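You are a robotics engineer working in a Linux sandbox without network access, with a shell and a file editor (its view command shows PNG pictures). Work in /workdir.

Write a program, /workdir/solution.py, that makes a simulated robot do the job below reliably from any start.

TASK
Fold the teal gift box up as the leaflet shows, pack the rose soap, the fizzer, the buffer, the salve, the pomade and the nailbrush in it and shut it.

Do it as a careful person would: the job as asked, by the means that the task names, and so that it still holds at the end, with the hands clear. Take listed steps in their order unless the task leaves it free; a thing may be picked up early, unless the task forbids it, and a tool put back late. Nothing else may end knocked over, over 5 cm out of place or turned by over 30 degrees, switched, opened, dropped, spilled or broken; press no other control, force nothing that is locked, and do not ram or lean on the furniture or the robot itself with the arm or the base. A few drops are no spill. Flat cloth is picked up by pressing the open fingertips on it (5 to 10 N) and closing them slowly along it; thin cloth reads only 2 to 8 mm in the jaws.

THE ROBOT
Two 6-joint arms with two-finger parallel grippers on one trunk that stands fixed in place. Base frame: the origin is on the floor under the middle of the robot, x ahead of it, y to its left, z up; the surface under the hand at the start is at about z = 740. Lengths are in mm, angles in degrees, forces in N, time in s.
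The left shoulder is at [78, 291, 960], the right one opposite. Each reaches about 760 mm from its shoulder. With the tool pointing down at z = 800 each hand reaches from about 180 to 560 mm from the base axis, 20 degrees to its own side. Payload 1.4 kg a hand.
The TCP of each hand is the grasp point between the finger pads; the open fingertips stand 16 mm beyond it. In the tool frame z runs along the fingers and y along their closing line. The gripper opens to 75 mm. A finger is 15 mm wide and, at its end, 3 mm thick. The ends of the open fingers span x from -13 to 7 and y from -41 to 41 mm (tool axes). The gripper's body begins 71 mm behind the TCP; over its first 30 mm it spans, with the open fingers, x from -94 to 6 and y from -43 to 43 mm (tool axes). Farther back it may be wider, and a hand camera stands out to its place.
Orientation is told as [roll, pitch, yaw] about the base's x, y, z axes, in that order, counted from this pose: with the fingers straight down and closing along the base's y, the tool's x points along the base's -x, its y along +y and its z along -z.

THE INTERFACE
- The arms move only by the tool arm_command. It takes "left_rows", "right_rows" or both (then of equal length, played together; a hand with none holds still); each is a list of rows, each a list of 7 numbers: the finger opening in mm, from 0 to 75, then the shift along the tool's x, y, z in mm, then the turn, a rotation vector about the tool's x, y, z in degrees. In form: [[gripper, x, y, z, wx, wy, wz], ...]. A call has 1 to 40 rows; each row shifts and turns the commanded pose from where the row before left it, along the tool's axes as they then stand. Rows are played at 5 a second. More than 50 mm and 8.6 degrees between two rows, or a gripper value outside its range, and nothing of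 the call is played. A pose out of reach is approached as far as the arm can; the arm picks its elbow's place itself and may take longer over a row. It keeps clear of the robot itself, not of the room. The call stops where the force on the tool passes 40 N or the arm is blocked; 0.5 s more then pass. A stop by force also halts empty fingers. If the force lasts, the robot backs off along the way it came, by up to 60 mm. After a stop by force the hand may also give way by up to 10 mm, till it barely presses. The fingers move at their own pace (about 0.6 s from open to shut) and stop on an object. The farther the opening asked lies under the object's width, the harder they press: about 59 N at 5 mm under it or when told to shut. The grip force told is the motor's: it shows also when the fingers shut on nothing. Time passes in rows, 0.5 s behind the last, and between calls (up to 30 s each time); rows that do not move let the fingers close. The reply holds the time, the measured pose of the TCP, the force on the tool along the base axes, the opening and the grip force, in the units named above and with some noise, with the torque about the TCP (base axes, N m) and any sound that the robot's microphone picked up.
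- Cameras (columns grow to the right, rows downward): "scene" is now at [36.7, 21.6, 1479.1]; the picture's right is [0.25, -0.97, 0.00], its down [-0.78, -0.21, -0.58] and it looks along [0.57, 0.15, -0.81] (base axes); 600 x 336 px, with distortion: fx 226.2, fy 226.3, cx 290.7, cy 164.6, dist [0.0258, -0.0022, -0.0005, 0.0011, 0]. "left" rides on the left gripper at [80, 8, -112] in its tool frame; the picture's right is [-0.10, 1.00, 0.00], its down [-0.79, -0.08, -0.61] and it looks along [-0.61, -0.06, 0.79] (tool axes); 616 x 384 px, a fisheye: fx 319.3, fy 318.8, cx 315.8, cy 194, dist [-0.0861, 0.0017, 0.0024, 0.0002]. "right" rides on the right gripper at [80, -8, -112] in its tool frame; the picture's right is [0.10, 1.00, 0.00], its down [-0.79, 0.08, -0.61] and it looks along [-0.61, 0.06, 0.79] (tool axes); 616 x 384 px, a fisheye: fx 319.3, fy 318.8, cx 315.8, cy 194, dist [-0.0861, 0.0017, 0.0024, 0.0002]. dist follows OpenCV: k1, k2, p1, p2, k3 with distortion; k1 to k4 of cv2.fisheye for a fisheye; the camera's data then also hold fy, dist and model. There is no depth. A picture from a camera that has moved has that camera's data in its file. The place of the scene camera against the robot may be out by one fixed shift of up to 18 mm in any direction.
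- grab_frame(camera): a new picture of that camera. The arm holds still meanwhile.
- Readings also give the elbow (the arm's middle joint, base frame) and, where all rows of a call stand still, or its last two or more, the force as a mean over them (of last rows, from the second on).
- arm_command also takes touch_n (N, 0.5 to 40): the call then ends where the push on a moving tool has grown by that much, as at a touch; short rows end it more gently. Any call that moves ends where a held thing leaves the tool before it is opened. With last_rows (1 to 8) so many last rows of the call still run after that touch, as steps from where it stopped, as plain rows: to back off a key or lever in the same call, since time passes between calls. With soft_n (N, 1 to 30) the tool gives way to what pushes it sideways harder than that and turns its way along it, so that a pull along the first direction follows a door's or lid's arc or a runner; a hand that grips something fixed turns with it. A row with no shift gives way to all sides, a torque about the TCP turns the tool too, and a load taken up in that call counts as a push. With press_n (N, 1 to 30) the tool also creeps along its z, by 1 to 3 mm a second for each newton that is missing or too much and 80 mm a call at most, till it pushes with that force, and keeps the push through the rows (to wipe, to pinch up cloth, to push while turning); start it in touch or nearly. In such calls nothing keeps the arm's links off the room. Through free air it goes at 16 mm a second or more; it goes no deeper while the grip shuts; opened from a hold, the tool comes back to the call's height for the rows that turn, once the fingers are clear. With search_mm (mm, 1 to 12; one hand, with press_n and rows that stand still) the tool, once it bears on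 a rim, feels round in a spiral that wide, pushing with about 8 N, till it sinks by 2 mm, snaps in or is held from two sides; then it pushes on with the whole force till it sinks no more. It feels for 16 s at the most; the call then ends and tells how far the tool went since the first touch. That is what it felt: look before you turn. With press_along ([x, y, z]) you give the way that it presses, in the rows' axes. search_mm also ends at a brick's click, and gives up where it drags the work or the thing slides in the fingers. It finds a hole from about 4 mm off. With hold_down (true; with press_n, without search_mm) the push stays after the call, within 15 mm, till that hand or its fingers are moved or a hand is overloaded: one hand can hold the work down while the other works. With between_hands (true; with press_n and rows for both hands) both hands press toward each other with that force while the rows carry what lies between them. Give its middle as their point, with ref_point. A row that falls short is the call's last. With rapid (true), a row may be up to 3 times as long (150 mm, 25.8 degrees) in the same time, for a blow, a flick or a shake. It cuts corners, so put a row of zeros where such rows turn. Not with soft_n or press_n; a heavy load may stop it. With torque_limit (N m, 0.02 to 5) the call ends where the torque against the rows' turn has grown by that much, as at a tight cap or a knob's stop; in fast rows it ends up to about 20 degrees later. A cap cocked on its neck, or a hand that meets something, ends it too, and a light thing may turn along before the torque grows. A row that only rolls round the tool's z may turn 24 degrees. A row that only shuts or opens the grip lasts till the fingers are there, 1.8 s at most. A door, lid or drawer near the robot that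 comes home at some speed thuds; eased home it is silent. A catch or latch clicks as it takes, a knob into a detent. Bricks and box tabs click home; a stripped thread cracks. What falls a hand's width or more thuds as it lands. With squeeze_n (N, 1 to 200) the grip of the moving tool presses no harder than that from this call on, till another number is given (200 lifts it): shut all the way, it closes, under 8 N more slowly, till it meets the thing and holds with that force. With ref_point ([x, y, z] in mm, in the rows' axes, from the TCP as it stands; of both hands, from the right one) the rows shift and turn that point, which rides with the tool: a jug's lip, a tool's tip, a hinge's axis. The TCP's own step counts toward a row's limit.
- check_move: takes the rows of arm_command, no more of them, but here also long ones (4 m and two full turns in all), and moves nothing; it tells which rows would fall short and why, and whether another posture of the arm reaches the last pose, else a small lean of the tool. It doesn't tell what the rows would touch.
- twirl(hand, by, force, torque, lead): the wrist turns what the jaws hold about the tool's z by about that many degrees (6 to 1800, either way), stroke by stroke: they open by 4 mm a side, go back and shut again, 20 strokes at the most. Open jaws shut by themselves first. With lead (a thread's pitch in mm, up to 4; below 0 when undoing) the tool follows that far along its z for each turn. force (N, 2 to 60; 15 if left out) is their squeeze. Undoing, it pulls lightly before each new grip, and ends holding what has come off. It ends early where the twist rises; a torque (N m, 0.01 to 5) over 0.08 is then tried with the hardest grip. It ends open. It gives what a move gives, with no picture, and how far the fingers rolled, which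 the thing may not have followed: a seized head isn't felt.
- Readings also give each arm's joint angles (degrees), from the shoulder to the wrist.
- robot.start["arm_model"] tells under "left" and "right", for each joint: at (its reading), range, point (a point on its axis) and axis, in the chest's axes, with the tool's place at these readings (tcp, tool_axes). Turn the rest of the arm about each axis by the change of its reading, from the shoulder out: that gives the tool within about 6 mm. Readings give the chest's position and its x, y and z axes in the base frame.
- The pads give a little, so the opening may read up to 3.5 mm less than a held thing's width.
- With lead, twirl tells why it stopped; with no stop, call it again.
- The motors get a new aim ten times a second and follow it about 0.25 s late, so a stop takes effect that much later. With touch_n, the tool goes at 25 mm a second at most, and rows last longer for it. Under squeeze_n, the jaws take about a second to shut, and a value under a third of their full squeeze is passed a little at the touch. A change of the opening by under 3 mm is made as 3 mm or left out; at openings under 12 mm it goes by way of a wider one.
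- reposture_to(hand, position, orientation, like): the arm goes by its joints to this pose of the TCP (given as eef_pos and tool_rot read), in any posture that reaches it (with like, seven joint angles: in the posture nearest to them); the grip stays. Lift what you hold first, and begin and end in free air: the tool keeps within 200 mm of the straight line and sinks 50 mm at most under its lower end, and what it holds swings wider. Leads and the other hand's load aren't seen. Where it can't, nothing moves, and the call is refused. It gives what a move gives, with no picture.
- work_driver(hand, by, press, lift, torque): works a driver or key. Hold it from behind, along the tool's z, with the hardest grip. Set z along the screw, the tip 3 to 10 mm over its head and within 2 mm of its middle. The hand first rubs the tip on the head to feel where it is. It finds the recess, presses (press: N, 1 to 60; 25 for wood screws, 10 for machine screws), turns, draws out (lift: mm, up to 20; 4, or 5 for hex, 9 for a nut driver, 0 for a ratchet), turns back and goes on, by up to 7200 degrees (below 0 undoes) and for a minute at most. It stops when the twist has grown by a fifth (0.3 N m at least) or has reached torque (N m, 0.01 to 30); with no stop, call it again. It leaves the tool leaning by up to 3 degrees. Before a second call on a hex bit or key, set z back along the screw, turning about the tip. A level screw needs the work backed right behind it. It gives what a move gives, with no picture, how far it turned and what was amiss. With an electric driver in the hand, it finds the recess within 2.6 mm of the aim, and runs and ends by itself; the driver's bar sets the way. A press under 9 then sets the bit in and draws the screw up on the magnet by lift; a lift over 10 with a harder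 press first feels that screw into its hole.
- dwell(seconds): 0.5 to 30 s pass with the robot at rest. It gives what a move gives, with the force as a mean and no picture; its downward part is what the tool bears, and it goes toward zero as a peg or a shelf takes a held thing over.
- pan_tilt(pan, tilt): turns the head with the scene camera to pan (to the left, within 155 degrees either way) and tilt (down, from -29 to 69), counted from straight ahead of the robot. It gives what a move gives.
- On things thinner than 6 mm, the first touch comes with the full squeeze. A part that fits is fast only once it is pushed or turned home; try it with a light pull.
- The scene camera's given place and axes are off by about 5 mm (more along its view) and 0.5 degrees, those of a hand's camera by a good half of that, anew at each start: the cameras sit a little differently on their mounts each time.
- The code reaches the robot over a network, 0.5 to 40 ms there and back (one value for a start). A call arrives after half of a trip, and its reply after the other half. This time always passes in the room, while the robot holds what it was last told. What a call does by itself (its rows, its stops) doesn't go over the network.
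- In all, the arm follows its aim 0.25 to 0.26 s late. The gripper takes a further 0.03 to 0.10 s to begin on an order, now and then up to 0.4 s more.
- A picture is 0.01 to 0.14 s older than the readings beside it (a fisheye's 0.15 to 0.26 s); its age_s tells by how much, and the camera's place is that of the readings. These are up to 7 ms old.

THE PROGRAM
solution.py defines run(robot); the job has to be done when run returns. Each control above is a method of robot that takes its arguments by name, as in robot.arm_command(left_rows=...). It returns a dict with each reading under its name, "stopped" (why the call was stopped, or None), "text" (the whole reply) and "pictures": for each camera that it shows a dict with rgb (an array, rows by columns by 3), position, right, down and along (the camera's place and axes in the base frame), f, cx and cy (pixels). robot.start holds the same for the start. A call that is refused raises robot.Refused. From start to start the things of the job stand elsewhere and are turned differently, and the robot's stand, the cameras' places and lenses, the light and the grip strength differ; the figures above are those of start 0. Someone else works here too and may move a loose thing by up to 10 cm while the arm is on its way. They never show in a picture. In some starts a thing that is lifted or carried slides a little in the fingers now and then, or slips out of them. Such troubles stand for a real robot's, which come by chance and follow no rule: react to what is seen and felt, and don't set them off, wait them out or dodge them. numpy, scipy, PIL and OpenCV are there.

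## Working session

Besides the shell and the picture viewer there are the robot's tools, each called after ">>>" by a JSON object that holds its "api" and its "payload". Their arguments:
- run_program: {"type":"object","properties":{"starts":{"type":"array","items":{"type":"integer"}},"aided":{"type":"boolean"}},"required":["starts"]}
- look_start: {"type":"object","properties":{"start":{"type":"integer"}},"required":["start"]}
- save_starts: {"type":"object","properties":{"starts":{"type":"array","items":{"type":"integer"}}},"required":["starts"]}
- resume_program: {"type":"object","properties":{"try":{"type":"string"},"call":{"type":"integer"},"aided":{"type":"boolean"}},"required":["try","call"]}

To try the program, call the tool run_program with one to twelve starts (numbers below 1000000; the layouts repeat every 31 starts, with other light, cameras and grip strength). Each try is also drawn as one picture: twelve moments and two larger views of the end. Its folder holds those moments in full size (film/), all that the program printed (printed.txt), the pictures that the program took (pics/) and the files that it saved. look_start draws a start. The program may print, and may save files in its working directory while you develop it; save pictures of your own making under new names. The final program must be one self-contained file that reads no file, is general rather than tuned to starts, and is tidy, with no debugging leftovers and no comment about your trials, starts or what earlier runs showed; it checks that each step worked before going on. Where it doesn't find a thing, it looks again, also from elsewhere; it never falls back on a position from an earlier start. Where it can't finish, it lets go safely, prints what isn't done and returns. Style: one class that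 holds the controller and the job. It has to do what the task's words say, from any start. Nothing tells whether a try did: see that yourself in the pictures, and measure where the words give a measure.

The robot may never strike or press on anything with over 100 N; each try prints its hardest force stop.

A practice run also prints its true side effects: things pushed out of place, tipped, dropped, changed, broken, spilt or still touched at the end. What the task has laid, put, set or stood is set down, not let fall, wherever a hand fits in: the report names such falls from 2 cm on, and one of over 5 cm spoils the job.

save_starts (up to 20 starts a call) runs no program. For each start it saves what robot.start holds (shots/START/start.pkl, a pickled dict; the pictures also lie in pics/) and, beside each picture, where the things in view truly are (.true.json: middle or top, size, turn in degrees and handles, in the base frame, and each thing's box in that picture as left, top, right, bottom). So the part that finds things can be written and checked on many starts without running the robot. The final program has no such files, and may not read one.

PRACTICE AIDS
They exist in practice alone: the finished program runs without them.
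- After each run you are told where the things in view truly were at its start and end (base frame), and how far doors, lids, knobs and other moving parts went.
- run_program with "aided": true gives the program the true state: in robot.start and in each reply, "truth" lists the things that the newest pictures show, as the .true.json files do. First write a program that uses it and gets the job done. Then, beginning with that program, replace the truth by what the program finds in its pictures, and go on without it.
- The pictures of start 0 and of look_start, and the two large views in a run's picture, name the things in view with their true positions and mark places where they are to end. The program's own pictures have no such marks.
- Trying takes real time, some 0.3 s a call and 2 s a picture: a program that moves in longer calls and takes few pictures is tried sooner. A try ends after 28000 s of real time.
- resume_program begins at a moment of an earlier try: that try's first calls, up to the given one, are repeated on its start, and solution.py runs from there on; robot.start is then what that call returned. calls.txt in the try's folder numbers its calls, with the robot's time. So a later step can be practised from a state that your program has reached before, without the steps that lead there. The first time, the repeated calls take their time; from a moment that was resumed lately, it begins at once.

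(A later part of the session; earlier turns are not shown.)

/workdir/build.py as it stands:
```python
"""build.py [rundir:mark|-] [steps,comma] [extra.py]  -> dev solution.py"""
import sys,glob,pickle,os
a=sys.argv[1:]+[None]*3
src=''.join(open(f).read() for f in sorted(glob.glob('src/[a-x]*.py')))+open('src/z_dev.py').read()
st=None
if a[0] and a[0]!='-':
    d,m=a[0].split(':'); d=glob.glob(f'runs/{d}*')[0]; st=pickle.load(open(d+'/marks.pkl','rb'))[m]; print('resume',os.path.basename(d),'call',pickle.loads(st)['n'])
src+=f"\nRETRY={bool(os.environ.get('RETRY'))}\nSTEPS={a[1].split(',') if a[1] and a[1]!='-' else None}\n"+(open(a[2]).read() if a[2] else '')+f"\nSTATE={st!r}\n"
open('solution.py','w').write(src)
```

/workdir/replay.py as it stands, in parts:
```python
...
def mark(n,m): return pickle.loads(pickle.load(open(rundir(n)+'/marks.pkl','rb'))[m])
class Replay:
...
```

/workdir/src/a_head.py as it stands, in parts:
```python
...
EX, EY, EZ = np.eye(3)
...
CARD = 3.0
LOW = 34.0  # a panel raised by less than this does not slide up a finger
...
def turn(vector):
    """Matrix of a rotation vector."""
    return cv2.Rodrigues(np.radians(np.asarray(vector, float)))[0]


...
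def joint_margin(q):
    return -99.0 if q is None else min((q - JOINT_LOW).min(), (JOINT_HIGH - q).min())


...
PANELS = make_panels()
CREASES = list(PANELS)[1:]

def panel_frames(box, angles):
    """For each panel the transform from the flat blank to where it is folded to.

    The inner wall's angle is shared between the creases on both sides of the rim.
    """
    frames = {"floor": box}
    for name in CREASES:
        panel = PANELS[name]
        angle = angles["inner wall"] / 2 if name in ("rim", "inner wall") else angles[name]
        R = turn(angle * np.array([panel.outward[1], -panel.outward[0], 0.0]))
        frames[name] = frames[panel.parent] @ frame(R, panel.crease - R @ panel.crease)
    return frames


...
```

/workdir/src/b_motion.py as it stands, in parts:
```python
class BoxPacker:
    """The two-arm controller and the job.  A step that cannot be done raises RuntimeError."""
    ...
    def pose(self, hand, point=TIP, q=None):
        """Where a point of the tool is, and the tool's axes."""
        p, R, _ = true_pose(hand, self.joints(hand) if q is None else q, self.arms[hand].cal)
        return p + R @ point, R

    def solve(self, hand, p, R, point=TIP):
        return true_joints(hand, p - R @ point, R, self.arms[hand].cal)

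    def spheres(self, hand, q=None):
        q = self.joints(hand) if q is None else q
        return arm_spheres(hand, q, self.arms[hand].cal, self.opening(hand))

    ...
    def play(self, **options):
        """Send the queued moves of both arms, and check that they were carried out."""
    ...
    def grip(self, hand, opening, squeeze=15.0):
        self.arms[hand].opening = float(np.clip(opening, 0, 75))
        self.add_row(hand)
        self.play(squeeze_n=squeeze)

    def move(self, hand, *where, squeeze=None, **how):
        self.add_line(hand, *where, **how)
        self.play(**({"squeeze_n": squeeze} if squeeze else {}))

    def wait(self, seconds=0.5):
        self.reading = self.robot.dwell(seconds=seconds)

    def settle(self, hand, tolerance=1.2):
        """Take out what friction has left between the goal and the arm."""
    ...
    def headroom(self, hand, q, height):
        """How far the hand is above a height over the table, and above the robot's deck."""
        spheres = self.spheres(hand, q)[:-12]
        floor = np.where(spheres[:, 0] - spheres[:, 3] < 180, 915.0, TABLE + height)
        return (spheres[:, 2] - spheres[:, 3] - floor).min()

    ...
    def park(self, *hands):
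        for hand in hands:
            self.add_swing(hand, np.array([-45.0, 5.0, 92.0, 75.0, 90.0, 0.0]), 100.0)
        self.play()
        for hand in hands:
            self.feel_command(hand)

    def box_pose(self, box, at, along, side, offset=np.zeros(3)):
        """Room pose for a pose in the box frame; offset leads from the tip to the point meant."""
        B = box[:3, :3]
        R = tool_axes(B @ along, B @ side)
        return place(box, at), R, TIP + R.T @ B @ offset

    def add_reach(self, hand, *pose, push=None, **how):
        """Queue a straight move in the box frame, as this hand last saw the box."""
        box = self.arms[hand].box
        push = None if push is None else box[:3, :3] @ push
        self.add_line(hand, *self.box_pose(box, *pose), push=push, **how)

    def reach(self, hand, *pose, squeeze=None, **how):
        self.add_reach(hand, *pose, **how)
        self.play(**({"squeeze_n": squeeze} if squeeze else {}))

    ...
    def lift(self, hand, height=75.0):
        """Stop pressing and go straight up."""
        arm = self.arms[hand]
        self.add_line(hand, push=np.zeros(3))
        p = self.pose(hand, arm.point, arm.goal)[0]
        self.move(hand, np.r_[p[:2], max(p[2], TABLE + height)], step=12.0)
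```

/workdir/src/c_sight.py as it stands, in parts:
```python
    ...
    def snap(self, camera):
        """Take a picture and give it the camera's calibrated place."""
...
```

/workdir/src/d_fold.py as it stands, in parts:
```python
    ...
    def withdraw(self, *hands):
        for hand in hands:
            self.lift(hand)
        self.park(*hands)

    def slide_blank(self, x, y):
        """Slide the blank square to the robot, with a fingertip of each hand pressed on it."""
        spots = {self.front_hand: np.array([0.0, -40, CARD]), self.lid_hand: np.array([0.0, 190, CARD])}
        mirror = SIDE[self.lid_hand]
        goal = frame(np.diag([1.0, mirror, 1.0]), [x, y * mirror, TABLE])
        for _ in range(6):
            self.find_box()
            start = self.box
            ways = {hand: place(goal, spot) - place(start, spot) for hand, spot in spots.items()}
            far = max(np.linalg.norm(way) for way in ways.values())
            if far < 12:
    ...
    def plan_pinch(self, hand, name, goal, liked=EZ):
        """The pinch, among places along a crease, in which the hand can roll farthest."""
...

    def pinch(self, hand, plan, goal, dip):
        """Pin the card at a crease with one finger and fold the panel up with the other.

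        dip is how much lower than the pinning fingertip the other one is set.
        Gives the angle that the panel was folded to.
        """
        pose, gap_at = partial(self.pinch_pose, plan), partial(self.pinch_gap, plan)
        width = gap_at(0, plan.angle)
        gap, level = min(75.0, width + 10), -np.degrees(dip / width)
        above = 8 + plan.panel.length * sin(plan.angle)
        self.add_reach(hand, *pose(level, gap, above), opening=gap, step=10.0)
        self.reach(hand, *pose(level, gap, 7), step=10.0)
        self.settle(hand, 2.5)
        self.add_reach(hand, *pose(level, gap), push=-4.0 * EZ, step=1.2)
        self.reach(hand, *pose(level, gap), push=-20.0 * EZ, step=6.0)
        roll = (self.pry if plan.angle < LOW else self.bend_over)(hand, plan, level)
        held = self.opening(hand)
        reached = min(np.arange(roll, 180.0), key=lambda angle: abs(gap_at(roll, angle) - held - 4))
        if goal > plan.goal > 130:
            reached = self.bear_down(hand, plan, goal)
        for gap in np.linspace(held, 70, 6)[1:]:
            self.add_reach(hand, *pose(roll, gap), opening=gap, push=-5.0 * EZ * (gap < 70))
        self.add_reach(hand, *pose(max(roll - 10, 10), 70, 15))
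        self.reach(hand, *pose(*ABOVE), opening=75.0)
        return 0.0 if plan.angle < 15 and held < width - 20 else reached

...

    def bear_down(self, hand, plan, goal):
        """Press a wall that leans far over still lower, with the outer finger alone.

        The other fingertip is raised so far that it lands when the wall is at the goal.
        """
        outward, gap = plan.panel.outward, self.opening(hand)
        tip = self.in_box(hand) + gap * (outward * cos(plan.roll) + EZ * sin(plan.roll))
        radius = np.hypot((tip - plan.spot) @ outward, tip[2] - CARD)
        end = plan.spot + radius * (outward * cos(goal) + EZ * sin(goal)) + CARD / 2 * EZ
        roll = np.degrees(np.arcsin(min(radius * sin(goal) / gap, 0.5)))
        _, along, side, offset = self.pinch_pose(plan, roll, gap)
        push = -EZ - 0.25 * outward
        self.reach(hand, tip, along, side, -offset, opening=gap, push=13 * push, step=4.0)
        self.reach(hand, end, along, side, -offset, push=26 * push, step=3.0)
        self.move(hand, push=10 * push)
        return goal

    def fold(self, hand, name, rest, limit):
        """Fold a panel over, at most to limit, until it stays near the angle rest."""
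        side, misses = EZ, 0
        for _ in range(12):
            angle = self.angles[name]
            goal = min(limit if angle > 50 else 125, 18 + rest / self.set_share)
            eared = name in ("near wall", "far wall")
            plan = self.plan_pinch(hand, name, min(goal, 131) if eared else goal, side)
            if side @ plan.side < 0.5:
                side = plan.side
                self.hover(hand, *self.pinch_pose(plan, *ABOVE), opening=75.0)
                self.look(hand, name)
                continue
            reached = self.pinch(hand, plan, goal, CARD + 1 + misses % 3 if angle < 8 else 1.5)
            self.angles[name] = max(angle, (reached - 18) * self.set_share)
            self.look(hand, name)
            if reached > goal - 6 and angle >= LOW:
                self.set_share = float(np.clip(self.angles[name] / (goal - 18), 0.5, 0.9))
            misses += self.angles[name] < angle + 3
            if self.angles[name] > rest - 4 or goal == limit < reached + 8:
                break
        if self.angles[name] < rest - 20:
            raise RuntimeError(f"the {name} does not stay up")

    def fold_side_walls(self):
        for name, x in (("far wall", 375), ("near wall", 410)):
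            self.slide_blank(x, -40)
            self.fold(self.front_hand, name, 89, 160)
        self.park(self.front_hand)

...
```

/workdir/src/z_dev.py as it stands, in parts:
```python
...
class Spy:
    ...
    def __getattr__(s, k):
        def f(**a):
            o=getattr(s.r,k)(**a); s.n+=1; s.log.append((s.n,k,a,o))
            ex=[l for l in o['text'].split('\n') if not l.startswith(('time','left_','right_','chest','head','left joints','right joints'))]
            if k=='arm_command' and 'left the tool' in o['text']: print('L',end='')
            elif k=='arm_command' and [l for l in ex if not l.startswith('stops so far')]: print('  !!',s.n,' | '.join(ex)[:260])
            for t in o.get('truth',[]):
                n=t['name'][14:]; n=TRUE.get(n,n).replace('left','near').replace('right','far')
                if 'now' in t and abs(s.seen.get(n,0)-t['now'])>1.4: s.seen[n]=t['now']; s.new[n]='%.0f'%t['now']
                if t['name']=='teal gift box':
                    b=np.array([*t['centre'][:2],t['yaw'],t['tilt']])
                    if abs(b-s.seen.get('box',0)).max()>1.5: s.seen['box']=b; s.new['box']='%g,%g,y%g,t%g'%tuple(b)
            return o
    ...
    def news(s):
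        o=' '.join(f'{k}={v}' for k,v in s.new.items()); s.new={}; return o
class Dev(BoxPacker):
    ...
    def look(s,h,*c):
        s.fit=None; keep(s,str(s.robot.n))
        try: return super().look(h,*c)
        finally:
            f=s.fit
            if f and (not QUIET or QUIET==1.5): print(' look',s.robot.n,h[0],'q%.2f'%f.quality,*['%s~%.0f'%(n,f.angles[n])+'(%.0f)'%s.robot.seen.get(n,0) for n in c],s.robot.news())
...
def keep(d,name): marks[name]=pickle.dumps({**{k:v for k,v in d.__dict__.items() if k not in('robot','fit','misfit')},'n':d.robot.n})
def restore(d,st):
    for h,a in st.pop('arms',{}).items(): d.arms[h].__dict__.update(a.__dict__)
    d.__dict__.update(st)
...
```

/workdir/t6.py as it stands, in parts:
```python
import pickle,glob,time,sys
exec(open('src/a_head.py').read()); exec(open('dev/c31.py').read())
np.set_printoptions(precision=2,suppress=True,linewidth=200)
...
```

```bash
cd /workdir && cat > e2.py <<'E'
def inner(y,z,roll,gap):
    R=turn(roll*EX); return np.array([0,y,z]), R@-EZ, -EX, R@EY*gap/2
def exp(d):
    h=d.front_hand; pose=d.front_pose
    for radius,roll,gap in ((38,58,75),(38,58,55),(38,44,48)):
        d.reach(h,*pose(90,radius,roll,gap),opening=gap,step=4.0,squeeze=20.0)
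    for y,z,roll,gap,f in ((-45,66,34,47,3),(-44,60,24,46,7),(-44,57,12,50,11),(-44,54,0,60,15),(-45,50,0,60,20),(-46,45,0,60,25),(-48,38,0,60,28)):
        d.reach(h,*inner(y,z,roll,gap),opening=gap,push=-f*EZ,step=3.0); d.wait(1.0)
    d.snap(h)
    keep(d,'pressed')
E
python3 build.py 052:roll exp e2.py
```

```text
resume 052_start31 call 564
```

>>> {"api": "resume_program", "payload": {"try": "052_start31", "call": 564, "aided": true}}

```text
start 31: the program ran to its end; ended at 1213 s after 19 calls; force stops 0; side effects: gift is still touched; gift inner is still touched; picture: runs/055_start31/film.png
truly, at the start (base frame, mm): teal gift box middle [359.0, 27.0, 741.0], turned -3.0 degrees; rose soap middle [613.0, -288.0, 750.0], turned -164.0 degrees; teal gift box inside top [359.0, 28.0, 743.0], turned -3.0 degrees; fizzer middle [375.0, -283.0, 750.0], turned 110.0 degrees; buffer middle [538.0, 491.0, 750.0], turned -153.0 degrees; salve middle [450.0, -396.0, 749.0], turned -7.0 degrees; pomade middle [365.0, 473.0, 749.0], turned -169.0 degrees; nailbrush middle [549.0, 362.0, 750.0], turned -120.0 degrees; teal gift box lid flap middle [375.0, 330.0, 741.0], turned to 0.0 degrees (shut 90.0, open 0.0); teal gift box left lid wing middle [260.0, 243.0, 741.0], turned to 0.0 degrees (shut 90.0, open 0.0); teal gift box lid middle [370.0, 234.0, 741.0], turned to 0.0 degrees (shut 90.0, open 0.0); teal gift box inner wall middle [351.0, -135.0, 741.0], turned to -0.0 degrees (shut 90.0, open 0.0); teal gift box wall top middle [352.0, -107.0, 741.0], turned to -0.0 degrees (shut 90.0, open 0.0); teal gift box left back ear middle [244.0, 139.0, 741.0], turned to 0.0 degrees (shut 90.0, open 0.0); teal gift box right lid wing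 middle [481.0, 231.0, 741.0], turned to 0.0 degrees (shut 90.0, open 0.0); teal gift box front wall middle [354.0, -79.0, 741.0], turned to -0.0 degrees (shut 90.0, open 0.0)
truly, at the end (base frame, mm): teal gift box middle [368.0, -3.0, 741.0], turned -8.0 degrees; rose soap middle [613.0, -288.0, 750.0], turned -164.0 degrees; teal gift box inside top [368.0, -1.0, 743.0], turned -8.0 degrees; fizzer middle [378.0, -337.0, 750.0], turned 90.0 degrees; salve middle [450.0, -396.0, 749.0], turned -7.0 degrees; nailbrush middle [549.0, 362.0, 750.0], turned -120.0 degrees; teal gift box front wall middle [356.0, -84.0, 766.0], turned to 89.5 degrees (shut 90.0, open 0.0); teal gift box inner wall middle [359.0, -65.0, 781.0], turned to 117.9 degrees (shut 90.0, open 0.0); teal gift box wall top middle [356.0, -83.0, 794.0], turned to 15.6 degrees (shut 90.0, open 0.0); teal gift box right front ear middle [426.0, -91.0, 769.0], turned to 89.5 degrees (shut 90.0, open 0.0); teal gift box left front ear middle [288.0, -71.0, 769.0], turned to 89.5 degrees (shut 90.0, open 0.0); teal gift box back wall middle [383.0, 102.0, 741.0], turned to 0.0 degrees (shut 90.0, open 0.0); teal gift box left back ear middle [308.0, 92.0, 768.0], turned to 74.8 degrees (shut 90.0, open 0.0); teal gift box left side middle [270.0, 11.0, 766.0], turned to 84.6 degrees (shut 90.0, open 0.0); teal gift box right back ear middle [451.0, 71.0, 768.0], turned to 75.7 degrees (shut 90.0, open 0.0); teal gift box right side middle [466.0, -17.0, 766.0], turned to 84.6 degrees (shut 90.0, open 0.0)
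truly, parts that move: teal gift box lid flap turns from 90 (shut) to 0 (open) degrees: 0 at the start, 0 to 0 on the way, 0 at the end; teal gift box left lid wing turns from 90 (shut) to 0 (open) degrees: 0 at the start, 0 to 0 on the way, 0 at the end; teal gift box lid turns from 90 (shut) to 0 (open) degrees: 0 at the start, 0 to 0 on the way, 0 at the end; teal gift box inner wall turns from 90 (shut) to 0 (open) degrees: -0 at the start, -0 to 117.9 on the way, 117.9 at the end; teal gift box wall top turns from 90 (shut) to 0 (open) degrees: -0 at the start, -0 to 21.4 on the way, 15.6 at the end; teal gift box left back ear turns from 90 (shut) to 0 (open) degrees: 0 at the start, 0 to 74.8 on the way, 74.8 at the end; teal gift box right lid wing turns from 90 (shut) to 0 (open) degrees: 0 at the start, 0 to 0 on the way, 0 at the end; teal gift box front wall turns from 90 (shut) to 0 (open) degrees: -0 at the start, -0 to 93.1 on the way, 89.5 at the end
== exp from call 564 t=1184
 . 565 exp r at -0 -83 40 e 0 0 0 F 0 4 2 g75/75 f0 box=368,-3,y-8,t0 inner wall=57 front wall=91 near back ear=75 far front ear=92 near front ear=92 near wall=75 far back ear=76
 . 566 exp r at -2 -81 41 e -2 2 1 F 0 3 1 g58/55 f1 near front ear=96 far front ear=98
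 . 567 exp r at -1 -81 43 e -1 2 3 F -0 5 -3 g49/48 f2 front wall=93 far front ear=105 near front ear=101
 . 568 exp r at -1 -46 67 e -1 -1 1 F -0 1 -5 g46/47 f1 rim=3 inner wall=72 front wall=91 far front ear=92 near front ear=96
 . 570 exp r at -1 -44 60 e -1 0 -0 F -0 0 -9 g47/46 f1 inner wall=82 far front ear=96 near front ear=97 near wall=77
 . 572 exp r at -1 -44 54 e -1 0 -3 F -0 -0 -12 g50/50 f1 rim=6 inner wall=90 far front ear=91 near front ear=96 near wall=80
 . 574 exp r at -1 -45 44 e -1 -1 -10 F -0 -1 -13 g60/60 f0 inner wall=102 rim=10 near front ear=94 near wall=83
 . 576 exp r at -0 -48 34 e -0 -3 -16 F -0 -1 -16 g60/60 f1 rim=16 inner wall=111 near front ear=91
 . 578 exp r at 2 -49 5 e 2 -3 -40 F 0 -4 -10 g60/60 f1 inner wall=118 rim=16 near front ear=90 near wall=84
 . 580 exp r at 2 -48 5 e 2 -0 -33 F 1 -3 -15 g60/60 f1 
== end 583
last {'box': array([368.,  -3.,  -8.,   0.]), 'inner wall': 118, 'front wall': 91, 'near back ear': 75, 'far front ear': 91, 'near front ear': 90, 'near wall': 84, 'far back ear': 76, 'rim': 16, 'far wall': 85}
```

```bash
cd /workdir
cat > e2.py <<'E'
def inner(y,z,roll,gap):
    R=turn(roll*EX); return np.array([0,y,z]), R@-EZ, -EX, R@EY*gap/2
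def exp(d):
    h=d.front_hand; pose=d.front_pose
    for radius,roll,gap in ((38,58,75),(38,58,55),(38,44,48)):
        d.add_reach(h,*pose(90,radius,roll,gap),opening=gap,step=4.0)
    d.play(squeeze_n=20.0)
    for y,z,roll,gap,f in ((-45,66,34,47,3),(-44,60,24,46,7),(-45,52,12,46,11),(-48,42,0,42,12),(-53,34,-5,34,12)):
        d.reach(h,*inner(y,z,roll,gap),opening=gap,push=-f*EZ,step=3.0)
    for y,z,roll,gap,f in ((-57,29,-5,26,8),(-63,24,-3,20,6),(-68,20,0,15,4),(-72,16,0,10,3),(-73,14,0,6,3)):
        d.reach(h,*inner(y,z,roll,gap),opening=gap-3,push=-f*EZ,step=3.0,squeeze=25.0); d.wait(1.0)
    d.snap(h)
    keep(d,'pinched')
    d.grip(h,0.0,50.0); d.wait(1.0)
    d.snap(h)
    keep(d,'pinched2')
    d.move(h,push=0*EZ)
    for g in (16,24,36): d.grip(h,g)
    d.snap(h)
E
python3 build.py 052:roll exp e2.py
```

```text
resume 052_start31 call 564
```

>>> {"api": "resume_program", "payload": {"try": "052_start31", "call": 564, "aided": true}}

```text
start 31: the program ran to its end; ended at 1225 s after 28 calls; force stops 0; side effects: gift is still touched; gift inner is still touched; picture: runs/056_start31/film.png
truly, at the start (base frame, mm): teal gift box middle [359.0, 27.0, 741.0], turned -3.0 degrees; rose soap middle [613.0, -288.0, 750.0], turned -164.0 degrees; teal gift box inside top [359.0, 28.0, 743.0], turned -3.0 degrees; fizzer middle [375.0, -283.0, 750.0], turned 110.0 degrees; buffer middle [538.0, 491.0, 750.0], turned -153.0 degrees; salve middle [450.0, -396.0, 749.0], turned -7.0 degrees; pomade middle [365.0, 473.0, 749.0], turned -169.0 degrees; nailbrush middle [549.0, 362.0, 750.0], turned -120.0 degrees; teal gift box lid flap middle [375.0, 330.0, 741.0], turned to 0.0 degrees (shut 90.0, open 0.0); teal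 gift box left lid wing middle [260.0, 243.0, 741.0], turned to 0.0 degrees (shut 90.0, open 0.0); teal gift box lid middle [370.0, 234.0, 741.0], turned to 0.0 degrees (shut 90.0, open 0.0); teal gift box inner wall middle [351.0, -135.0, 741.0], turned to -0.0 degrees (shut 90.0, open 0.0); teal gift box wall top middle [352.0, -107.0, 741.0], turned to -0.0 degrees (shut 90.0, open 0.0); teal gift box left back ear middle [244.0, 139.0, 741.0], turned to 0.0 degrees (shut 90.0, open 0.0); teal gift box right lid wing middle [481.0, 231.0, 741.0], turned to 0.0 degrees (shut 90.0, open 0.0); teal gift box front wall middle [354.0, -79.0, 741.0], turned to -0.0 degrees (shut 90.0, open 0.0)
truly, at the end (base frame, mm): teal gift box middle [368.0, -3.0, 741.0], turned -8.0 degrees; rose soap middle [613.0, -288.0, 750.0], turned -164.0 degrees; teal gift box inside top [368.0, -1.0, 743.0], turned -8.0 degrees; fizzer middle [378.0, -337.0, 750.0], turned 90.0 degrees; buffer middle [538.0, 491.0, 750.0], turned -153.0 degrees; salve middle [450.0, -396.0, 749.0], turned -7.0 degrees; nailbrush middle [549.0, 362.0, 750.0], turned -120.0 degrees; teal gift box inner wall middle [359.0, -67.0, 778.0], turned to 126.2 degrees (shut 90.0, open 0.0); teal gift box front wall middle [356.0, -84.0, 766.0], turned to 89.9 degrees (shut 90.0, open 0.0); teal gift box wall top middle [356.0, -83.0, 794.0], turned to 15.8 degrees (shut 90.0, open 0.0); teal gift box right front ear middle [425.0, -90.0, 768.0], turned to 89.6 degrees (shut 90.0, open 0.0); teal gift box left front ear middle [289.0, -71.0, 768.0], turned to 89.6 degrees (shut 90.0, open 0.0); teal gift box back wall middle [383.0, 102.0, 741.0], turned to 0.0 degrees (shut 90.0, open 0.0); teal gift box left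 back ear middle [309.0, 92.0, 768.0], turned to 74.8 degrees (shut 90.0, open 0.0); teal gift box left side middle [271.0, 11.0, 766.0], turned to 86.3 degrees (shut 90.0, open 0.0); teal gift box right back ear middle [450.0, 71.0, 767.0], turned to 75.7 degrees (shut 90.0, open 0.0)
truly, parts that move: teal gift box lid flap turns from 90 (shut) to 0 (open) degrees: 0 at the start, 0 to 0 on the way, 0 at the end; teal gift box left lid wing turns from 90 (shut) to 0 (open) degrees: 0 at the start, 0 to 0 on the way, 0 at the end; teal gift box lid turns from 90 (shut) to 0 (open) degrees: 0 at the start, 0 to 0 on the way, 0 at the end; teal gift box inner wall turns from 90 (shut) to 0 (open) degrees: -0 at the start, -0 to 130.1 on the way, 126.2 at the end; teal gift box wall top turns from 90 (shut) to 0 (open) degrees: -0 at the start, -0 to 23.9 on the way, 15.8 at the end; teal gift box left back ear turns from 90 (shut) to 0 (open) degrees: 0 at the start, 0 to 74.8 on the way, 74.8 at the end; teal gift box right lid wing turns from 90 (shut) to 0 (open) degrees: 0 at the start, 0 to 0 on the way, 0 at the end; teal gift box front wall turns from 90 (shut) to 0 (open) degrees: -0 at the start, -0 to 92.7 on the way, 89.9 at the end
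== exp from call 564 t=1184
 . 565 exp r at -2 -81 41 e -1 2 2 F -0 4 -1 g50/48 f1 box=368,-3,y-8,t0 inner wall=58 front wall=93 near back ear=75 far front ear=102 near front ear=100 near wall=75 far back ear=76
 . 566 exp r at -1 -45 67 e -1 -0 1 F -0 1 -5 g47/47 f1 rim=3 inner wall=72 front wall=91 far front ear=92 near front ear=96
 . 567 exp r at -2 -44 61 e -2 0 1 F -0 1 -9 g47/46 f2 inner wall=81 near front ear=98 far front ear=97 near wall=77
 . 568 exp r at -1 -43 57 e -1 2 5 F -0 1 -15 g47/46 f1 rim=6 inner wall=85 near wall=78
 . 569 exp r at -2 -43 53 e -2 5 11 F -0 -0 -18 g41/42 f0 inner wall=89 near wall=80
 . 570 exp r at -2 -46 50 e -2 7 16 F -0 -1 -21 g37/34 f15 inner wall=96
 . 571 exp r at -2 -53 49 e -2 4 20 F -0 0 -20 g32/23 f13 inner wall=100 near front ear=96 far front ear=96 near wall=82
 . 573 exp r at 0 -63 43 e 0 0 19 F -0 1 -13 g22/17 f18 rim=11 inner wall=117 near front ear=91 far front ear=91 near wall=83
 . 575 exp r at -0 -66 44 e -0 2 24 F 0 2 -13 g18/12 f20 inner wall=121
 . 577 exp r at -1 -70 43 e -1 2 27 F -0 2 -16 g17/7 f22 rim=10 inner wall=123 near wall=85
 . 579 exp r at -1 -72 43 e -1 1 29 F -1 2 -18 g15/3 f21 inner wall=128
 . 583 grip r at -1 -73 43 e -1 0 29 F -1 2 -18 g12/0 f58 inner wall=129 rim=16 near wall=86
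 . 587 exp r at -1 -73 43 e -1 -0 29 F -1 2 -15 g11/0 f49 rim=23
 . 588 grip r at 1 -71 36 e 1 2 22 F -1 1 -12 g17/16 f15 rim=19
 . 589 grip r at 2 -68 28 e 2 5 14 F -1 0 -8 g24/24 f2 inner wall=128
 . 590 grip r at 2 -67 22 e 2 6 8 F -0 -0 -6 g36/36 f0 rim=16
== end 592
last {'box': array([368.,  -3.,  -8.,   0.]), 'inner wall': 128, 'front wall': 91, 'near back ear': 75, 'far front ear': 91, 'near front ear': 91, 'near wall': 86, 'far back ear': 76, 'rim': 16}
```

```bash
cd /workdir && cat > e2.py <<'E'
def inner(y,z,roll,gap):
    R=turn(roll*EX); return np.array([0,y,z]), R@-EZ, -EX, R@EY*gap/2
def exp(d):
    h=d.front_hand; pose=d.front_pose
    d.reach(h,*pose(90,12,0,36),push=0*EZ,step=3.0)
    for gap,sq in ((30,20),(25,20),(20,30),(15,40),(10,50),(0,200)):
        d.reach(h,*pose(90,9,0,max(gap,10)),opening=max(gap-3,0),step=3.0,squeeze=sq); d.wait(1.0)
        print(d.reading['text'].split('\n')[-1][:100], d.robot.news())
    d.snap(h)
    keep(d,'pinched')
    for g in (16,24,36): d.grip(h,g)
    d.snap(h)
E
python3 build.py 056:end exp e2.py
```

```text
resume 056_start31 call 592
```

>>> {"api": "resume_program", "payload": {"try": "056_start31", "call": 592, "aided": true}}

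```text
start 31: the program ran to its end; ended at 1251 s after 20 calls; force stops 0; side effects: gift is still touched; gift inner is still touched; picture: runs/057_start31/film.png
truly, at the start (base frame, mm): teal gift box middle [359.0, 27.0, 741.0], turned -3.0 degrees; rose soap middle [613.0, -288.0, 750.0], turned -164.0 degrees; teal gift box inside top [359.0, 28.0, 743.0], turned -3.0 degrees; fizzer middle [375.0, -283.0, 750.0], turned 110.0 degrees; buffer middle [538.0, 491.0, 750.0], turned -153.0 degrees; salve middle [450.0, -396.0, 749.0], turned -7.0 degrees; pomade middle [365.0, 473.0, 749.0], turned -169.0 degrees; nailbrush middle [549.0, 362.0, 750.0], turned -120.0 degrees; teal gift box lid flap middle [375.0, 330.0, 741.0], turned to 0.0 degrees (shut 90.0, open 0.0); teal gift box left lid wing middle [260.0, 243.0, 741.0], turned to 0.0 degrees (shut 90.0, open 0.0); teal gift box lid middle [370.0, 234.0, 741.0], turned to 0.0 degrees (shut 90.0, open 0.0); teal gift box inner wall middle [351.0, -135.0, 741.0], turned to -0.0 degrees (shut 90.0, open 0.0); teal gift box wall top middle [352.0, -107.0, 741.0], turned to -0.0 degrees (shut 90.0, open 0.0); teal gift box left back ear middle [244.0, 139.0, 741.0], turned to 0.0 degrees (shut 90.0, open 0.0); teal gift box right lid wing middle [481.0, 231.0, 741.0], turned to 0.0 degrees (shut 90.0, open 0.0); teal gift box front wall middle [354.0, -79.0, 741.0], turned to -0.0 degrees (shut 90.0, open 0.0)
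truly, at the end (base frame, mm): teal gift box middle [368.0, -3.0, 741.0], turned -8.0 degrees; rose soap middle [613.0, -288.0, 750.0], turned -164.0 degrees; teal gift box inside top [368.0, -1.0, 743.0], turned -8.0 degrees; fizzer middle [378.0, -337.0, 750.0], turned 90.0 degrees; buffer middle [538.0, 491.0, 750.0], turned -153.0 degrees; salve middle [450.0, -396.0, 749.0], turned -7.0 degrees; nailbrush middle [549.0, 362.0, 750.0], turned -120.0 degrees; teal gift box inner wall middle [358.0, -69.0, 775.0], turned to 107.0 degrees (shut 90.0, open 0.0); teal gift box front wall middle [356.0, -85.0, 766.0], turned to 88.1 degrees (shut 90.0, open 0.0); teal gift box wall top middle [356.0, -83.0, 793.0], turned to 44.1 degrees (shut 90.0, open 0.0); teal gift box right front ear middle [424.0, -90.0, 767.0], turned to 89.4 degrees (shut 90.0, open 0.0); teal gift box left front ear middle [289.0, -71.0, 767.0], turned to 89.4 degrees (shut 90.0, open 0.0); teal gift box left back ear middle [310.0, 91.0, 767.0], turned to 74.8 degrees (shut 90.0, open 0.0); teal gift box back wall middle [383.0, 102.0, 741.0], turned to 0.0 degrees (shut 90.0, open 0.0); teal gift box left side middle [271.0, 11.0, 766.0], turned to 87.7 degrees (shut 90.0, open 0.0); teal gift box right back ear middle [450.0, 71.0, 767.0], turned to 75.7 degrees (shut 90.0, open 0.0)
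truly, parts that move: teal gift box lid flap turns from 90 (shut) to 0 (open) degrees: 0 at the start, 0 to 0 on the way, 0 at the end; teal gift box left lid wing turns from 90 (shut) to 0 (open) degrees: 0 at the start, 0 to 0 on the way, 0 at the end; teal gift box lid turns from 90 (shut) to 0 (open) degrees: 0 at the start, 0 to 0 on the way, 0 at the end; teal gift box inner wall turns from 90 (shut) to 0 (open) degrees: -0 at the start, -0 to 130.1 on the way, 107 at the end; teal gift box wall top turns from 90 (shut) to 0 (open) degrees: -0 at the start, -0 to 58.7 on the way, 44.1 at the end; teal gift box left back ear turns from 90 (shut) to 0 (open) degrees: 0 at the start, 0 to 74.8 on the way, 74.8 at the end; teal gift box right lid wing turns from 90 (shut) to 0 (open) degrees: 0 at the start, 0 to 0 on the way, 0 at the end; teal gift box front wall turns from 90 (shut) to 0 (open) degrees: -0 at the start, -0 to 92.7 on the way, 88.1 at the end
== exp from call 592 t=1224
 . 593 exp r at -0 -84 16 e -0 -1 3 F -1 0 -2 g34/36 f5 box=368,-3,y-8,t0 inner wall=128 front wall=90 rim=13 far front ear=90 near front ear=90 near back ear=75 near wall=87 far back ear=76
 . 594 exp r at 1 -84 14 e 1 -1 3 F -1 0 -5 g30/27 f14 inner wall=130 rim=17
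head pan, tilt: [-0.1, 61.9] rim=20
 . 596 exp r at 2 -83 12 e 2 0 2 F -0 0 -1 g26/22 f15 rim=24
head pan, tilt: [-0.1, 61.9] inner wall=129 rim=28
 . 598 exp r at 1 -84 10 e 1 -1 -0 F -0 1 1 g20/17 f19 rim=34
head pan, tilt: [-0.1, 61.9] inner wall=121 rim=47
 . 600 exp r at 1 -85 10 e 1 -2 -0 F 0 1 1 g12/12 f7 inner wall=123 rim=51
head pan, tilt: [-0.1, 61.9] 
 . 602 exp r at 1 -85 10 e 1 -1 -0 F -0 1 1 g9/7 f23 rim=58 near wall=88
head pan, tilt: [-0.1, 61.9] inner wall=121
 . 604 exp r at 1 -85 10 e 1 -1 -0 F -0 1 1 g9/0 f23 
head pan, tilt: [-0.1, 61.9] 
 . 608 grip r at 1 -82 11 e 1 2 0 F 0 -0 1 g16/16 f1 far wall=88 inner wall=118 rim=52
 . 609 grip r at 1 -79 11 e 1 4 0 F 0 -1 1 g24/24 f0 inner wall=113 rim=48
 . 610 grip r at 1 -79 11 e 1 5 0 F 0 -1 1 g36/36 f0 inner wall=107 front wall=88 rim=44
== end 612
last {'box': array([368.,  -3.,  -8.,   0.]), 'inner wall': 107, 'front wall': 88, 'rim': 44, 'far front ear': 90, 'near front ear': 90, 'near back ear': 75, 'near wall': 88, 'far back ear': 76, 'far wall': 88}
```

```bash
cd /workdir && cat > e2.py <<'E'
def exp(d):
    h=d.front_hand; pose=d.front_pose; l=d.lid_hand
    sl=(turn(-30*EX)@turn(12*EY)@-EZ,EY-0.3*EX)
    d.lift(l,90)
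    d.reach(l,np.array([-55,-20,90.]),*sl)
    d.reach(l,np.array([-55,-74,75.]),*sl)
    d.look(l,'inner wall','front wall') if 0 else None
    d.reach(l,np.array([-55,-75,58.]),*sl,step=6.0)
    d.settle(l)
    d.snap(l)
    d.grip(h,13.0)
    for f in (5,10,15,20,25,30):
        d.reach(l,np.array([-55,-75,55.]),*sl,push=-f*EZ,step=2.0); d.wait(1.0)
    d.snap(l)
    keep(d,'top')
    d.grip(h,0.0,30.0); d.wait(1.0); print(d.robot.news())
    d.grip(h,0.0,60.0); d.wait(1.0); print(d.robot.news())
    for g in (16,24,36): d.grip(h,g)
    d.snap(h)
E
sed -i "s/elif k=='arm_command' and \[l for l in ex/elif k in('arm_command','dwell') and [l for l in ex/" src/z_dev.py
python3 build.py 057:pinched exp e2.py && python3 mock.py
```

```text
resume 057_start31 call 607
call 2 {'hands': 3} ['exp:1240']
call 3 {'hands': -45} ['exp:1241']
call 4 {'hands': -42} ['exp:1243']
call 5 {'hands': -33} ['grip:580', 'exp:1246']
call 6 {'hands': -34} ['exp:1248']
call 7 {'hands': -34} ['exp:1248']
call 8 {'hands': -33} ['exp:1248']
call 9 {'hands': -33} ['exp:1248']
call 10 {'hands': -33} ['exp:1248']
call 11 {'hands': -33} ['exp:1248']
call 12 {'hands': -33} ['grip:580', 'exp:1251']
call 13 {'hands': -33} ['grip:580', 'exp:1252']
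calls 16 time 1263 warnings 15
```

```bash
cd /workdir && cat >> replay.py <<'E'
def state(spec):
    n,m=spec.split(':'); r=Replay(n); d=BoxPacker(r); st=mark(n,m); st.pop('n'); restore(d,st); return d
def gap_between(a,b): return (np.linalg.norm(a[:,None,:3]-b[:,:3],axis=2)-a[:,3:]-b[:,3]).min()
E
cat > t11.py <<'E'
from replay import *
d=state('057:pinched'); A=d.spheres('right'); out=[]
for x,lean,pitch,yaw in product((-80,-60,-40,40,60,80),(10,20,30,40,50),(-30,-15,0,15,30),range(0,360,30)):
    along=turn(-lean*EX)@turn(pitch*EY)@-EZ; side=turn(yaw*EZ)@EX
    q=d.solve('left',*d.box_pose(d.box,np.array([x,-75,55.]),along,side))
    if joint_margin(q)>5:
        g=gap_between(A,d.spheres('left',q))
        if g>5: out.append((round(np.degrees(np.arccos(-along[2]))),x,lean,pitch,yaw,round(g),round(joint_margin(q)),round(d.headroom('left',q,45))))
for o in sorted(out)[:25]: print(o)
E
python3 t11.py
```

```text
(20, -80, 20, 0, 240, 12, 20, 8)
(20, -60, 20, 0, 240, 14, 22, 8)
(25, -60, 20, -15, 240, 11, 18, 8)
(25, -40, 20, -15, 240, 14, 20, 8)
(30, -80, 30, 0, 210, 10, 41, 8)
(30, -80, 30, 0, 240, 23, 23, 7)
(30, -60, 30, 0, 240, 18, 25, 7)
(30, -40, 30, 0, 240, 5, 26, 7)
(33, -80, 30, -15, 210, 7, 26, -30)
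(33, -80, 30, -15, 240, 17, 19, -8)
(33, -80, 30, 15, 240, 10, 26, 7)
(33, -60, 30, -15, 210, 11, 30, -30)
(33, -60, 30, -15, 240, 22, 21, 7)
(33, -40, 30, -15, 210, 5, 35, 8)
(33, -40, 30, -15, 240, 19, 23, 7)
(36, -40, 20, -30, 240, 5, 16, -34)
(40, -80, 40, 0, 30, 11, 14, 7)
(40, -80, 40, 0, 150, 10, 39, 7)
(40, -80, 40, 0, 180, 10, 38, 8)
(40, -80, 40, 0, 210, 16, 35, 7)
(40, -80, 40, 0, 240, 33, 26, 6)
(40, -60, 40, 0, 30, 6, 11, 7)
(40, -60, 40, 0, 210, 8, 40, 7)
(40, -60, 40, 0, 240, 24, 28, 6)
(40, -40, 40, 0, 240, 10, 29, 6)
```

```bash
cd /workdir && python3 - <<'E'
s=open('e2.py').read()
s=s.replace("sl=(turn(-30*EX)@turn(12*EY)@-EZ,EY-0.3*EX)","sl=(turn(-27*EX)@turn(-5*EY)@-EZ,turn(240*EZ)@EX)")
s=s.replace("[-55,-20,90.]","[-50,20,90.]").replace('-55,','-62,')
open('e2.py','w').write(s)
E
python3 build.py 057:pinched exp e2.py && python3 mock.py
```

```text
resume 057_start31 call 607
call 3 {'hands': 15} ['exp:1241']
call 4 {'hands': 16} ['exp:1243']
calls 16 time 1263 warnings 2
```

>>> {"api": "resume_program", "payload": {"try": "057_start31", "call": 607, "aided": true}}

```text
start 31: the program ran to its end; ended at 1290 s after 31 calls; force stops 0; side effects: gift roll is still touched; picture: runs/058_start31/film.png
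truly, at the start (base frame, mm): teal gift box middle [359.0, 27.0, 741.0], turned -3.0 degrees; rose soap middle [613.0, -288.0, 750.0], turned -164.0 degrees; teal gift box inside top [359.0, 28.0, 743.0], turned -3.0 degrees; fizzer middle [375.0, -283.0, 750.0], turned 110.0 degrees; buffer middle [538.0, 491.0, 750.0], turned -153.0 degrees; salve middle [450.0, -396.0, 749.0], turned -7.0 degrees; pomade middle [365.0, 473.0, 749.0], turned -169.0 degrees; nailbrush middle [549.0, 362.0, 750.0], turned -120.0 degrees; teal gift box lid flap middle [375.0, 330.0, 741.0], turned to 0.0 degrees (shut 90.0, open 0.0); teal gift box left lid wing middle [260.0, 243.0, 741.0], turned to 0.0 degrees (shut 90.0, open 0.0); teal gift box lid middle [370.0, 234.0, 741.0], turned to 0.0 degrees (shut 90.0, open 0.0); teal gift box inner wall middle [351.0, -135.0, 741.0], turned to -0.0 degrees (shut 90.0, open 0.0); teal gift box wall top middle [352.0, -107.0, 741.0], turned to -0.0 degrees (shut 90.0, open 0.0); teal gift box left back ear middle [244.0, 139.0, 741.0], turned to 0.0 degrees (shut 90.0, open 0.0); teal gift box right lid wing middle [481.0, 231.0, 741.0], turned to 0.0 degrees (shut 90.0, open 0.0); teal gift box front wall middle [354.0, -79.0, 741.0], turned to -0.0 degrees (shut 90.0, open 0.0)
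truly, at the end (base frame, mm): teal gift box middle [367.0, -4.0, 742.0], turned -7.0 degrees; rose soap middle [613.0, -288.0, 750.0], turned -164.0 degrees; fizzer middle [378.0, -337.0, 750.0], turned 90.0 degrees; buffer middle [538.0, 491.0, 750.0], turned -153.0 degrees; salve middle [450.0, -396.0, 749.0], turned -7.0 degrees; pomade middle [365.0, 473.0, 749.0], turned -169.0 degrees; teal gift box inner wall middle [357.0, -79.0, 766.0], turned to 90.7 degrees (shut 90.0, open 0.0); teal gift box front wall middle [356.0, -85.0, 766.0], turned to 90.1 degrees (shut 90.0, open 0.0); teal gift box wall top middle [357.0, -82.0, 791.0], turned to 89.8 degrees (shut 90.0, open 0.0); teal gift box left front ear middle [290.0, -73.0, 766.0], turned to 89.7 degrees (shut 90.0, open 0.0); teal gift box left side middle [271.0, 8.0, 766.0], turned to 89.2 degrees (shut 90.0, open 0.0); teal gift box right side middle [463.0, -17.0, 766.0], turned to 89.2 degrees (shut 90.0, open 0.0); teal gift box left back ear middle [308.0, 89.0, 766.0], turned to 74.8 degrees (shut 90.0, open 0.0); teal gift box right back ear middle [447.0, 71.0, 766.0], turned to 75.7 degrees (shut 90.0, open 0.0); teal gift box back wall middle [380.0, 101.0, 742.0], turned to -0.1 degrees (shut 90.0, open 0.0); teal gift box left lid wing middle [284.0, 219.0, 742.0], turned to 0.1 degrees (shut 90.0, open 0.0)
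truly, parts that move: teal gift box lid flap turns from 90 (shut) to 0 (open) degrees: 0 at the start, 0 to 0 on the way, 0 at the end; teal gift box left lid wing turns from 90 (shut) to 0 (open) degrees: 0 at the start, 0 to 0.1 on the way, 0.1 at the end; teal gift box lid turns from 90 (shut) to 0 (open) degrees: 0 at the start, 0 to 0 on the way, 0 at the end; teal gift box inner wall turns from 90 (shut) to 0 (open) degrees: -0 at the start, -0 to 130 on the way, 90.7 at the end; teal gift box wall top turns from 90 (shut) to 0 (open) degrees: -0 at the start, -0 to 89.8 on the way, 89.8 at the end; teal gift box left back ear turns from 90 (shut) to 0 (open) degrees: 0 at the start, 0 to 74.8 on the way, 74.8 at the end; teal gift box right lid wing turns from 90 (shut) to 0 (open) degrees: 0 at the start, 0 to 0 on the way, 0 at the end; teal gift box front wall turns from 90 (shut) to 0 (open) degrees: -0 at the start, -0 to 90.6 on the way, 90.1 at the end
== exp from call 607 t=1247
 . 608 exp l at -14 32 89 e 1 2 -1 F 0 0 2 g0/0 f12 box=368,-3,y-8,t0 front wall=90 inner wall=120 rim=59 near front ear=90 near back ear=75 near wall=88 far wall=88 far back ear=76
 . 609 exp l at -50 20 92 e 0 0 2 F 0 -2 -1 g0/0 f12 
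 . 610 exp l at -61 -73 75 e 1 1 0 F 0 -3 -3 g0/0 f13 
 . 611 exp l at -63 -74 58 e -1 1 0 F 0 -3 -4 g0/0 f12 
 . 612 exp l at -62 -74 58 e -0 1 -0 F 0 -3 -4 g0/0 f13 
 . 615 grip r at 1 -84 11 e 1 -1 0 F -0 0 1 g13/13 f1 inner wall=119 rim=56
 . 616 exp l at -62 -73 55 e -0 2 -0 F 0 -3 -8 g0/0 f13 
 . 618 exp l at -62 -73 55 e -0 2 0 F 0 -3 -13 g0/0 f12 
 . 620 exp l at -62 -73 55 e -0 2 0 F 0 -3 -19 g0/0 f13 
 . 622 exp l at -63 -73 54 e -1 2 -1 F 0 -2 -24 g0/0 f13 inner wall=112 rim=63
 . 624 exp l at -65 -72 49 e -3 3 -6 F -0 -1 -28 g0/0 f13 inner wall=106 rim=70
 . 626 exp l at -64 -72 49 e -2 3 -6 F -0 -1 -33 g0/0 f13 
 . 630 grip r at 1 -86 10 e 1 -3 -0 F -0 0 1 g9/0 f30 inner wall=110

 . 632 grip r at 1 -86 10 e 1 -3 -0 F -0 0 1 g8/0 f59 

  !! 634 heard: click, click
 . 634 grip r at 2 -84 10 e 2 -1 -1 F -0 0 1 g16/16 f0 inner wall=93 rim=87
 . 635 grip r at 2 -84 10 e 2 -1 -1 F -0 0 1 g24/24 f0 
 . 636 grip r at 1 -84 10 e 1 -1 -1 F -0 0 1 g36/36 f0 inner wall=91 rim=90
== end 638
last {'box': array([368.,  -3.,  -8.,   0.]), 'front wall': 90, 'inner wall': 91, 'rim': 90, 'near front ear': 90, 'near back ear': 75, 'near wall': 88, 'far wall': 88, 'far back ear': 76}
```

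```bash
cd /workdir
grep -v '^ \.' runs/037_start31/printed.txt | cut -c1-260 | tail -22
```

```text
[30 g37 f14 36][45 g37 f14 50][58 g37 f13 64] look 347 l q0.99 far wing~31(29) box=399,-99,y0,t0 far wing=29
[30 g32 f11 64][45 g32 f12 79][58 g30 f12 95] look 361 l q0.99 far wing~48(47) box=401,-100,y-1,t0 far wing=47
[21 g46 f0 100][28 g43 f0 109][35 g38 f0 119][42 g35 f0 126][46 g33 f0 130][46 g33 f0 ] look 376 l q0.99 far wing~73(72) box=405,-101,y-2,t0 far wing=72
[21 g29 f2 138][28 g26 f0 141][35 g20 f0 150][42 g14 f0 158][46 g10 f0 164][46 g10 f0 ] look 391 l q0.99 far wing~95(93) far wing=93
 look 394 l q0.99 near wing~-1(0) 
[30 g36 f13 33][45 g36 f12 47][46 g36 f13 48] look 407 l q0.99 near wing~20(20) near wing=20
[30 g36 f14 55][45 g34 f12 72][50 g34 f11 79] look 419 l q1.00 near wing~39(39) box=404,-99,y-1,t0 near wing=39
[21 g40 f0 104][28 g36 f0 114][35 g32 f0 123][42 g29 f0 131][42 g29 f0 ] look 435 l q0.99 near wing~70(71) near wing=71
[21 g25 f1 142][28 g22 f0 146][35 g17 f0 154][42 g9 f0 164][42 g9 f0 ] look 449 l q0.99 near wing~93(93) near wing=93
 look 452 l q1.00 flap~-1(0) 
[30 g37 f17 33][45 g37 f13 48][58 g37 f12 60] look 464 l q1.00 flap~28(27) box=403,-95,y0,t0 flap=27
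[30 g29 f11 72]  !! 472 stopped in row 7 (left hand): the held thing left the tool; the commanded pose is now the measured one
[45 g16 f5 108][58 g17 f2 121] look 476 l q0.99 flap~64(64) box=406,-98,y1,t0 flap=64
[21 g21 f1 152]  !! 486 stopped in row 4 (left hand): the held thing left the tool; the commanded pose is now the measured one
[28 g14 f1 138]  !! 487 stopped in row 5 (left hand): the held thing left the tool; the commanded pose is now the measured one
[35 g10 f0 122][42 g3 f0 129][46 g3 f13 134] look 492 l q0.99 flap~85(85) box=407,-128,y1,t0 flap=85
[21 g19 f5 155]  !! 502 stopped in row 4 (left hand): the held thing left the tool; the commanded pose is now the measured one
[28 g14 f0 143]  !! 503 stopped in row 6 (left hand): the held thing left the tool; the commanded pose is now the measured one
[35 g5 f0 131][42 g9 f13 152][46 g8 f10 154] look 508 l q0.99 flap~85(90) box=406,-140,y2,t0 flap=90
[21 g20 f0 164][28 g13 f0 168][35 g9 f0 170][42 g4 f12 172][46 g4 f10 ] look 525 l q0.97 flap~101(102) box=403,-140,y2,t0 flap=102
== end 526
last {'box': array([ 403., -140.,    2.,    0.]), 'near wall': 80, 'far wall': 81, 'far wing': 93, 'near wing': 93, 'flap': 102}
```

```bash
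cd /workdir && python3 - <<'E'
import re
s=open('src/a_head.py').read()
a=s.index('def panel_frames'); b=s.index('        frames[name] = frames[panel.parent]')
s=s[:a]+'''def panel_frames(box, angles):
    """For each panel the transform from the flat blank to where it is folded to."""
    frames = {"floor": box}
    for name in CREASES:
        panel = PANELS[name]
        R = turn(angles[name] * np.array([panel.outward[1], -panel.outward[0], 0.0]))
'''+s[b:]
open('src/a_head.py','w').write(s)
s=open('src/d_fold.py').read()
a=s.index('    def bear_down'); b=s.index('    def fold(self')
s=s[:a]+s[b:]
s=s.replace('''        if goal > plan.goal > 130:
            reached = self.bear_down(hand, plan, goal)
''','')
s=s.replace('''            eared = name in ("near wall", "far wall")
            plan = self.plan_pinch(hand, name, min(goal, 131) if eared else goal, side)
''','''            plan = self.plan_pinch(hand, name, goal, side)
''')
s=s.replace("def pinch(self, hand, plan, goal, dip)","def pinch(self, hand, plan, dip)").replace("self.pinch(hand, plan, goal, CARD","self.pinch(hand, plan, CARD")
s=s.replace("self.fold(self.front_hand, name, 89, 160)","self.fold(self.front_hand, name, 80, 134)")
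s=s.replace("np.array([0.0, -40, CARD])","np.array([0.0, -25, CARD])")
open('src/d_fold.py','w').write(s)
E
cat > e2.py <<'E'
QUIET=1.5
def exp(d):
    h=d.front_hand; l=d.lid_hand
    d.angles.update({'front wall':90,'rim':90,'inner wall':90,'near front ear':90,'far front ear':90,'near wall':89,'far wall':89})
    d.move(l,push=0*EZ); d.move(l,d.pose(l)[0]+[0,70,60]); d.park(l); d.withdraw(h)
E
python3 build.py 058:end exp,fold_wings e2.py && python3 mock.py
```

```text
resume 058_start31 call 638
call 1 {'hands': 19} ['exp:1216']
call 12 {'right box': (-7, 34, 'rim'), 'left box': (-6, 30, 'far back ear')} ['slide_blank:911', 'fold_wings:1044']
call 25 {'left box': (0, 21, 'far wing')} ['pry:992', 'pinch:978', 'fold:1026 far wing']
call 26 {'left box': (5, 21, 'far wing')} ['pry:995', 'pinch:978', 'fold:1026 far wing']
call 30 {'left table': 19} ['pry:995', 'pinch:978', 'fold:1026 far wing']
call 31 {'left table': 21} ['pinch:984', 'fold:1026 far wing', 'fold_wings:1046 far wing']
call 34 {'left box': (-1, 29, 'far wing')} ['bend_over:1008', 'pinch:978', 'fold:1026 far wing']
call 35 {'left box': (-1, 21, 'far wing')} ['bend_over:1008', 'pinch:978', 'fold:1026 far wing']
call 47 {'left box': (1, 29, 'far wing')} ['bend_over:1008', 'pinch:978', 'fold:1026 far wing']
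call 48 {'left box': (-6, 29, 'far wing')} ['bend_over:1008', 'pinch:978', 'fold:1026 far wing']
call 49 {'left box': (4, 29, 'far wing')} ['bend_over:1008', 'pinch:978', 'fold:1026 far wing']
call 66 {'left box': (4, 16, 'near wing')} ['pry:992', 'pinch:978', 'fold:1026 near wing']
calls 140 time 1515 warnings 30
```

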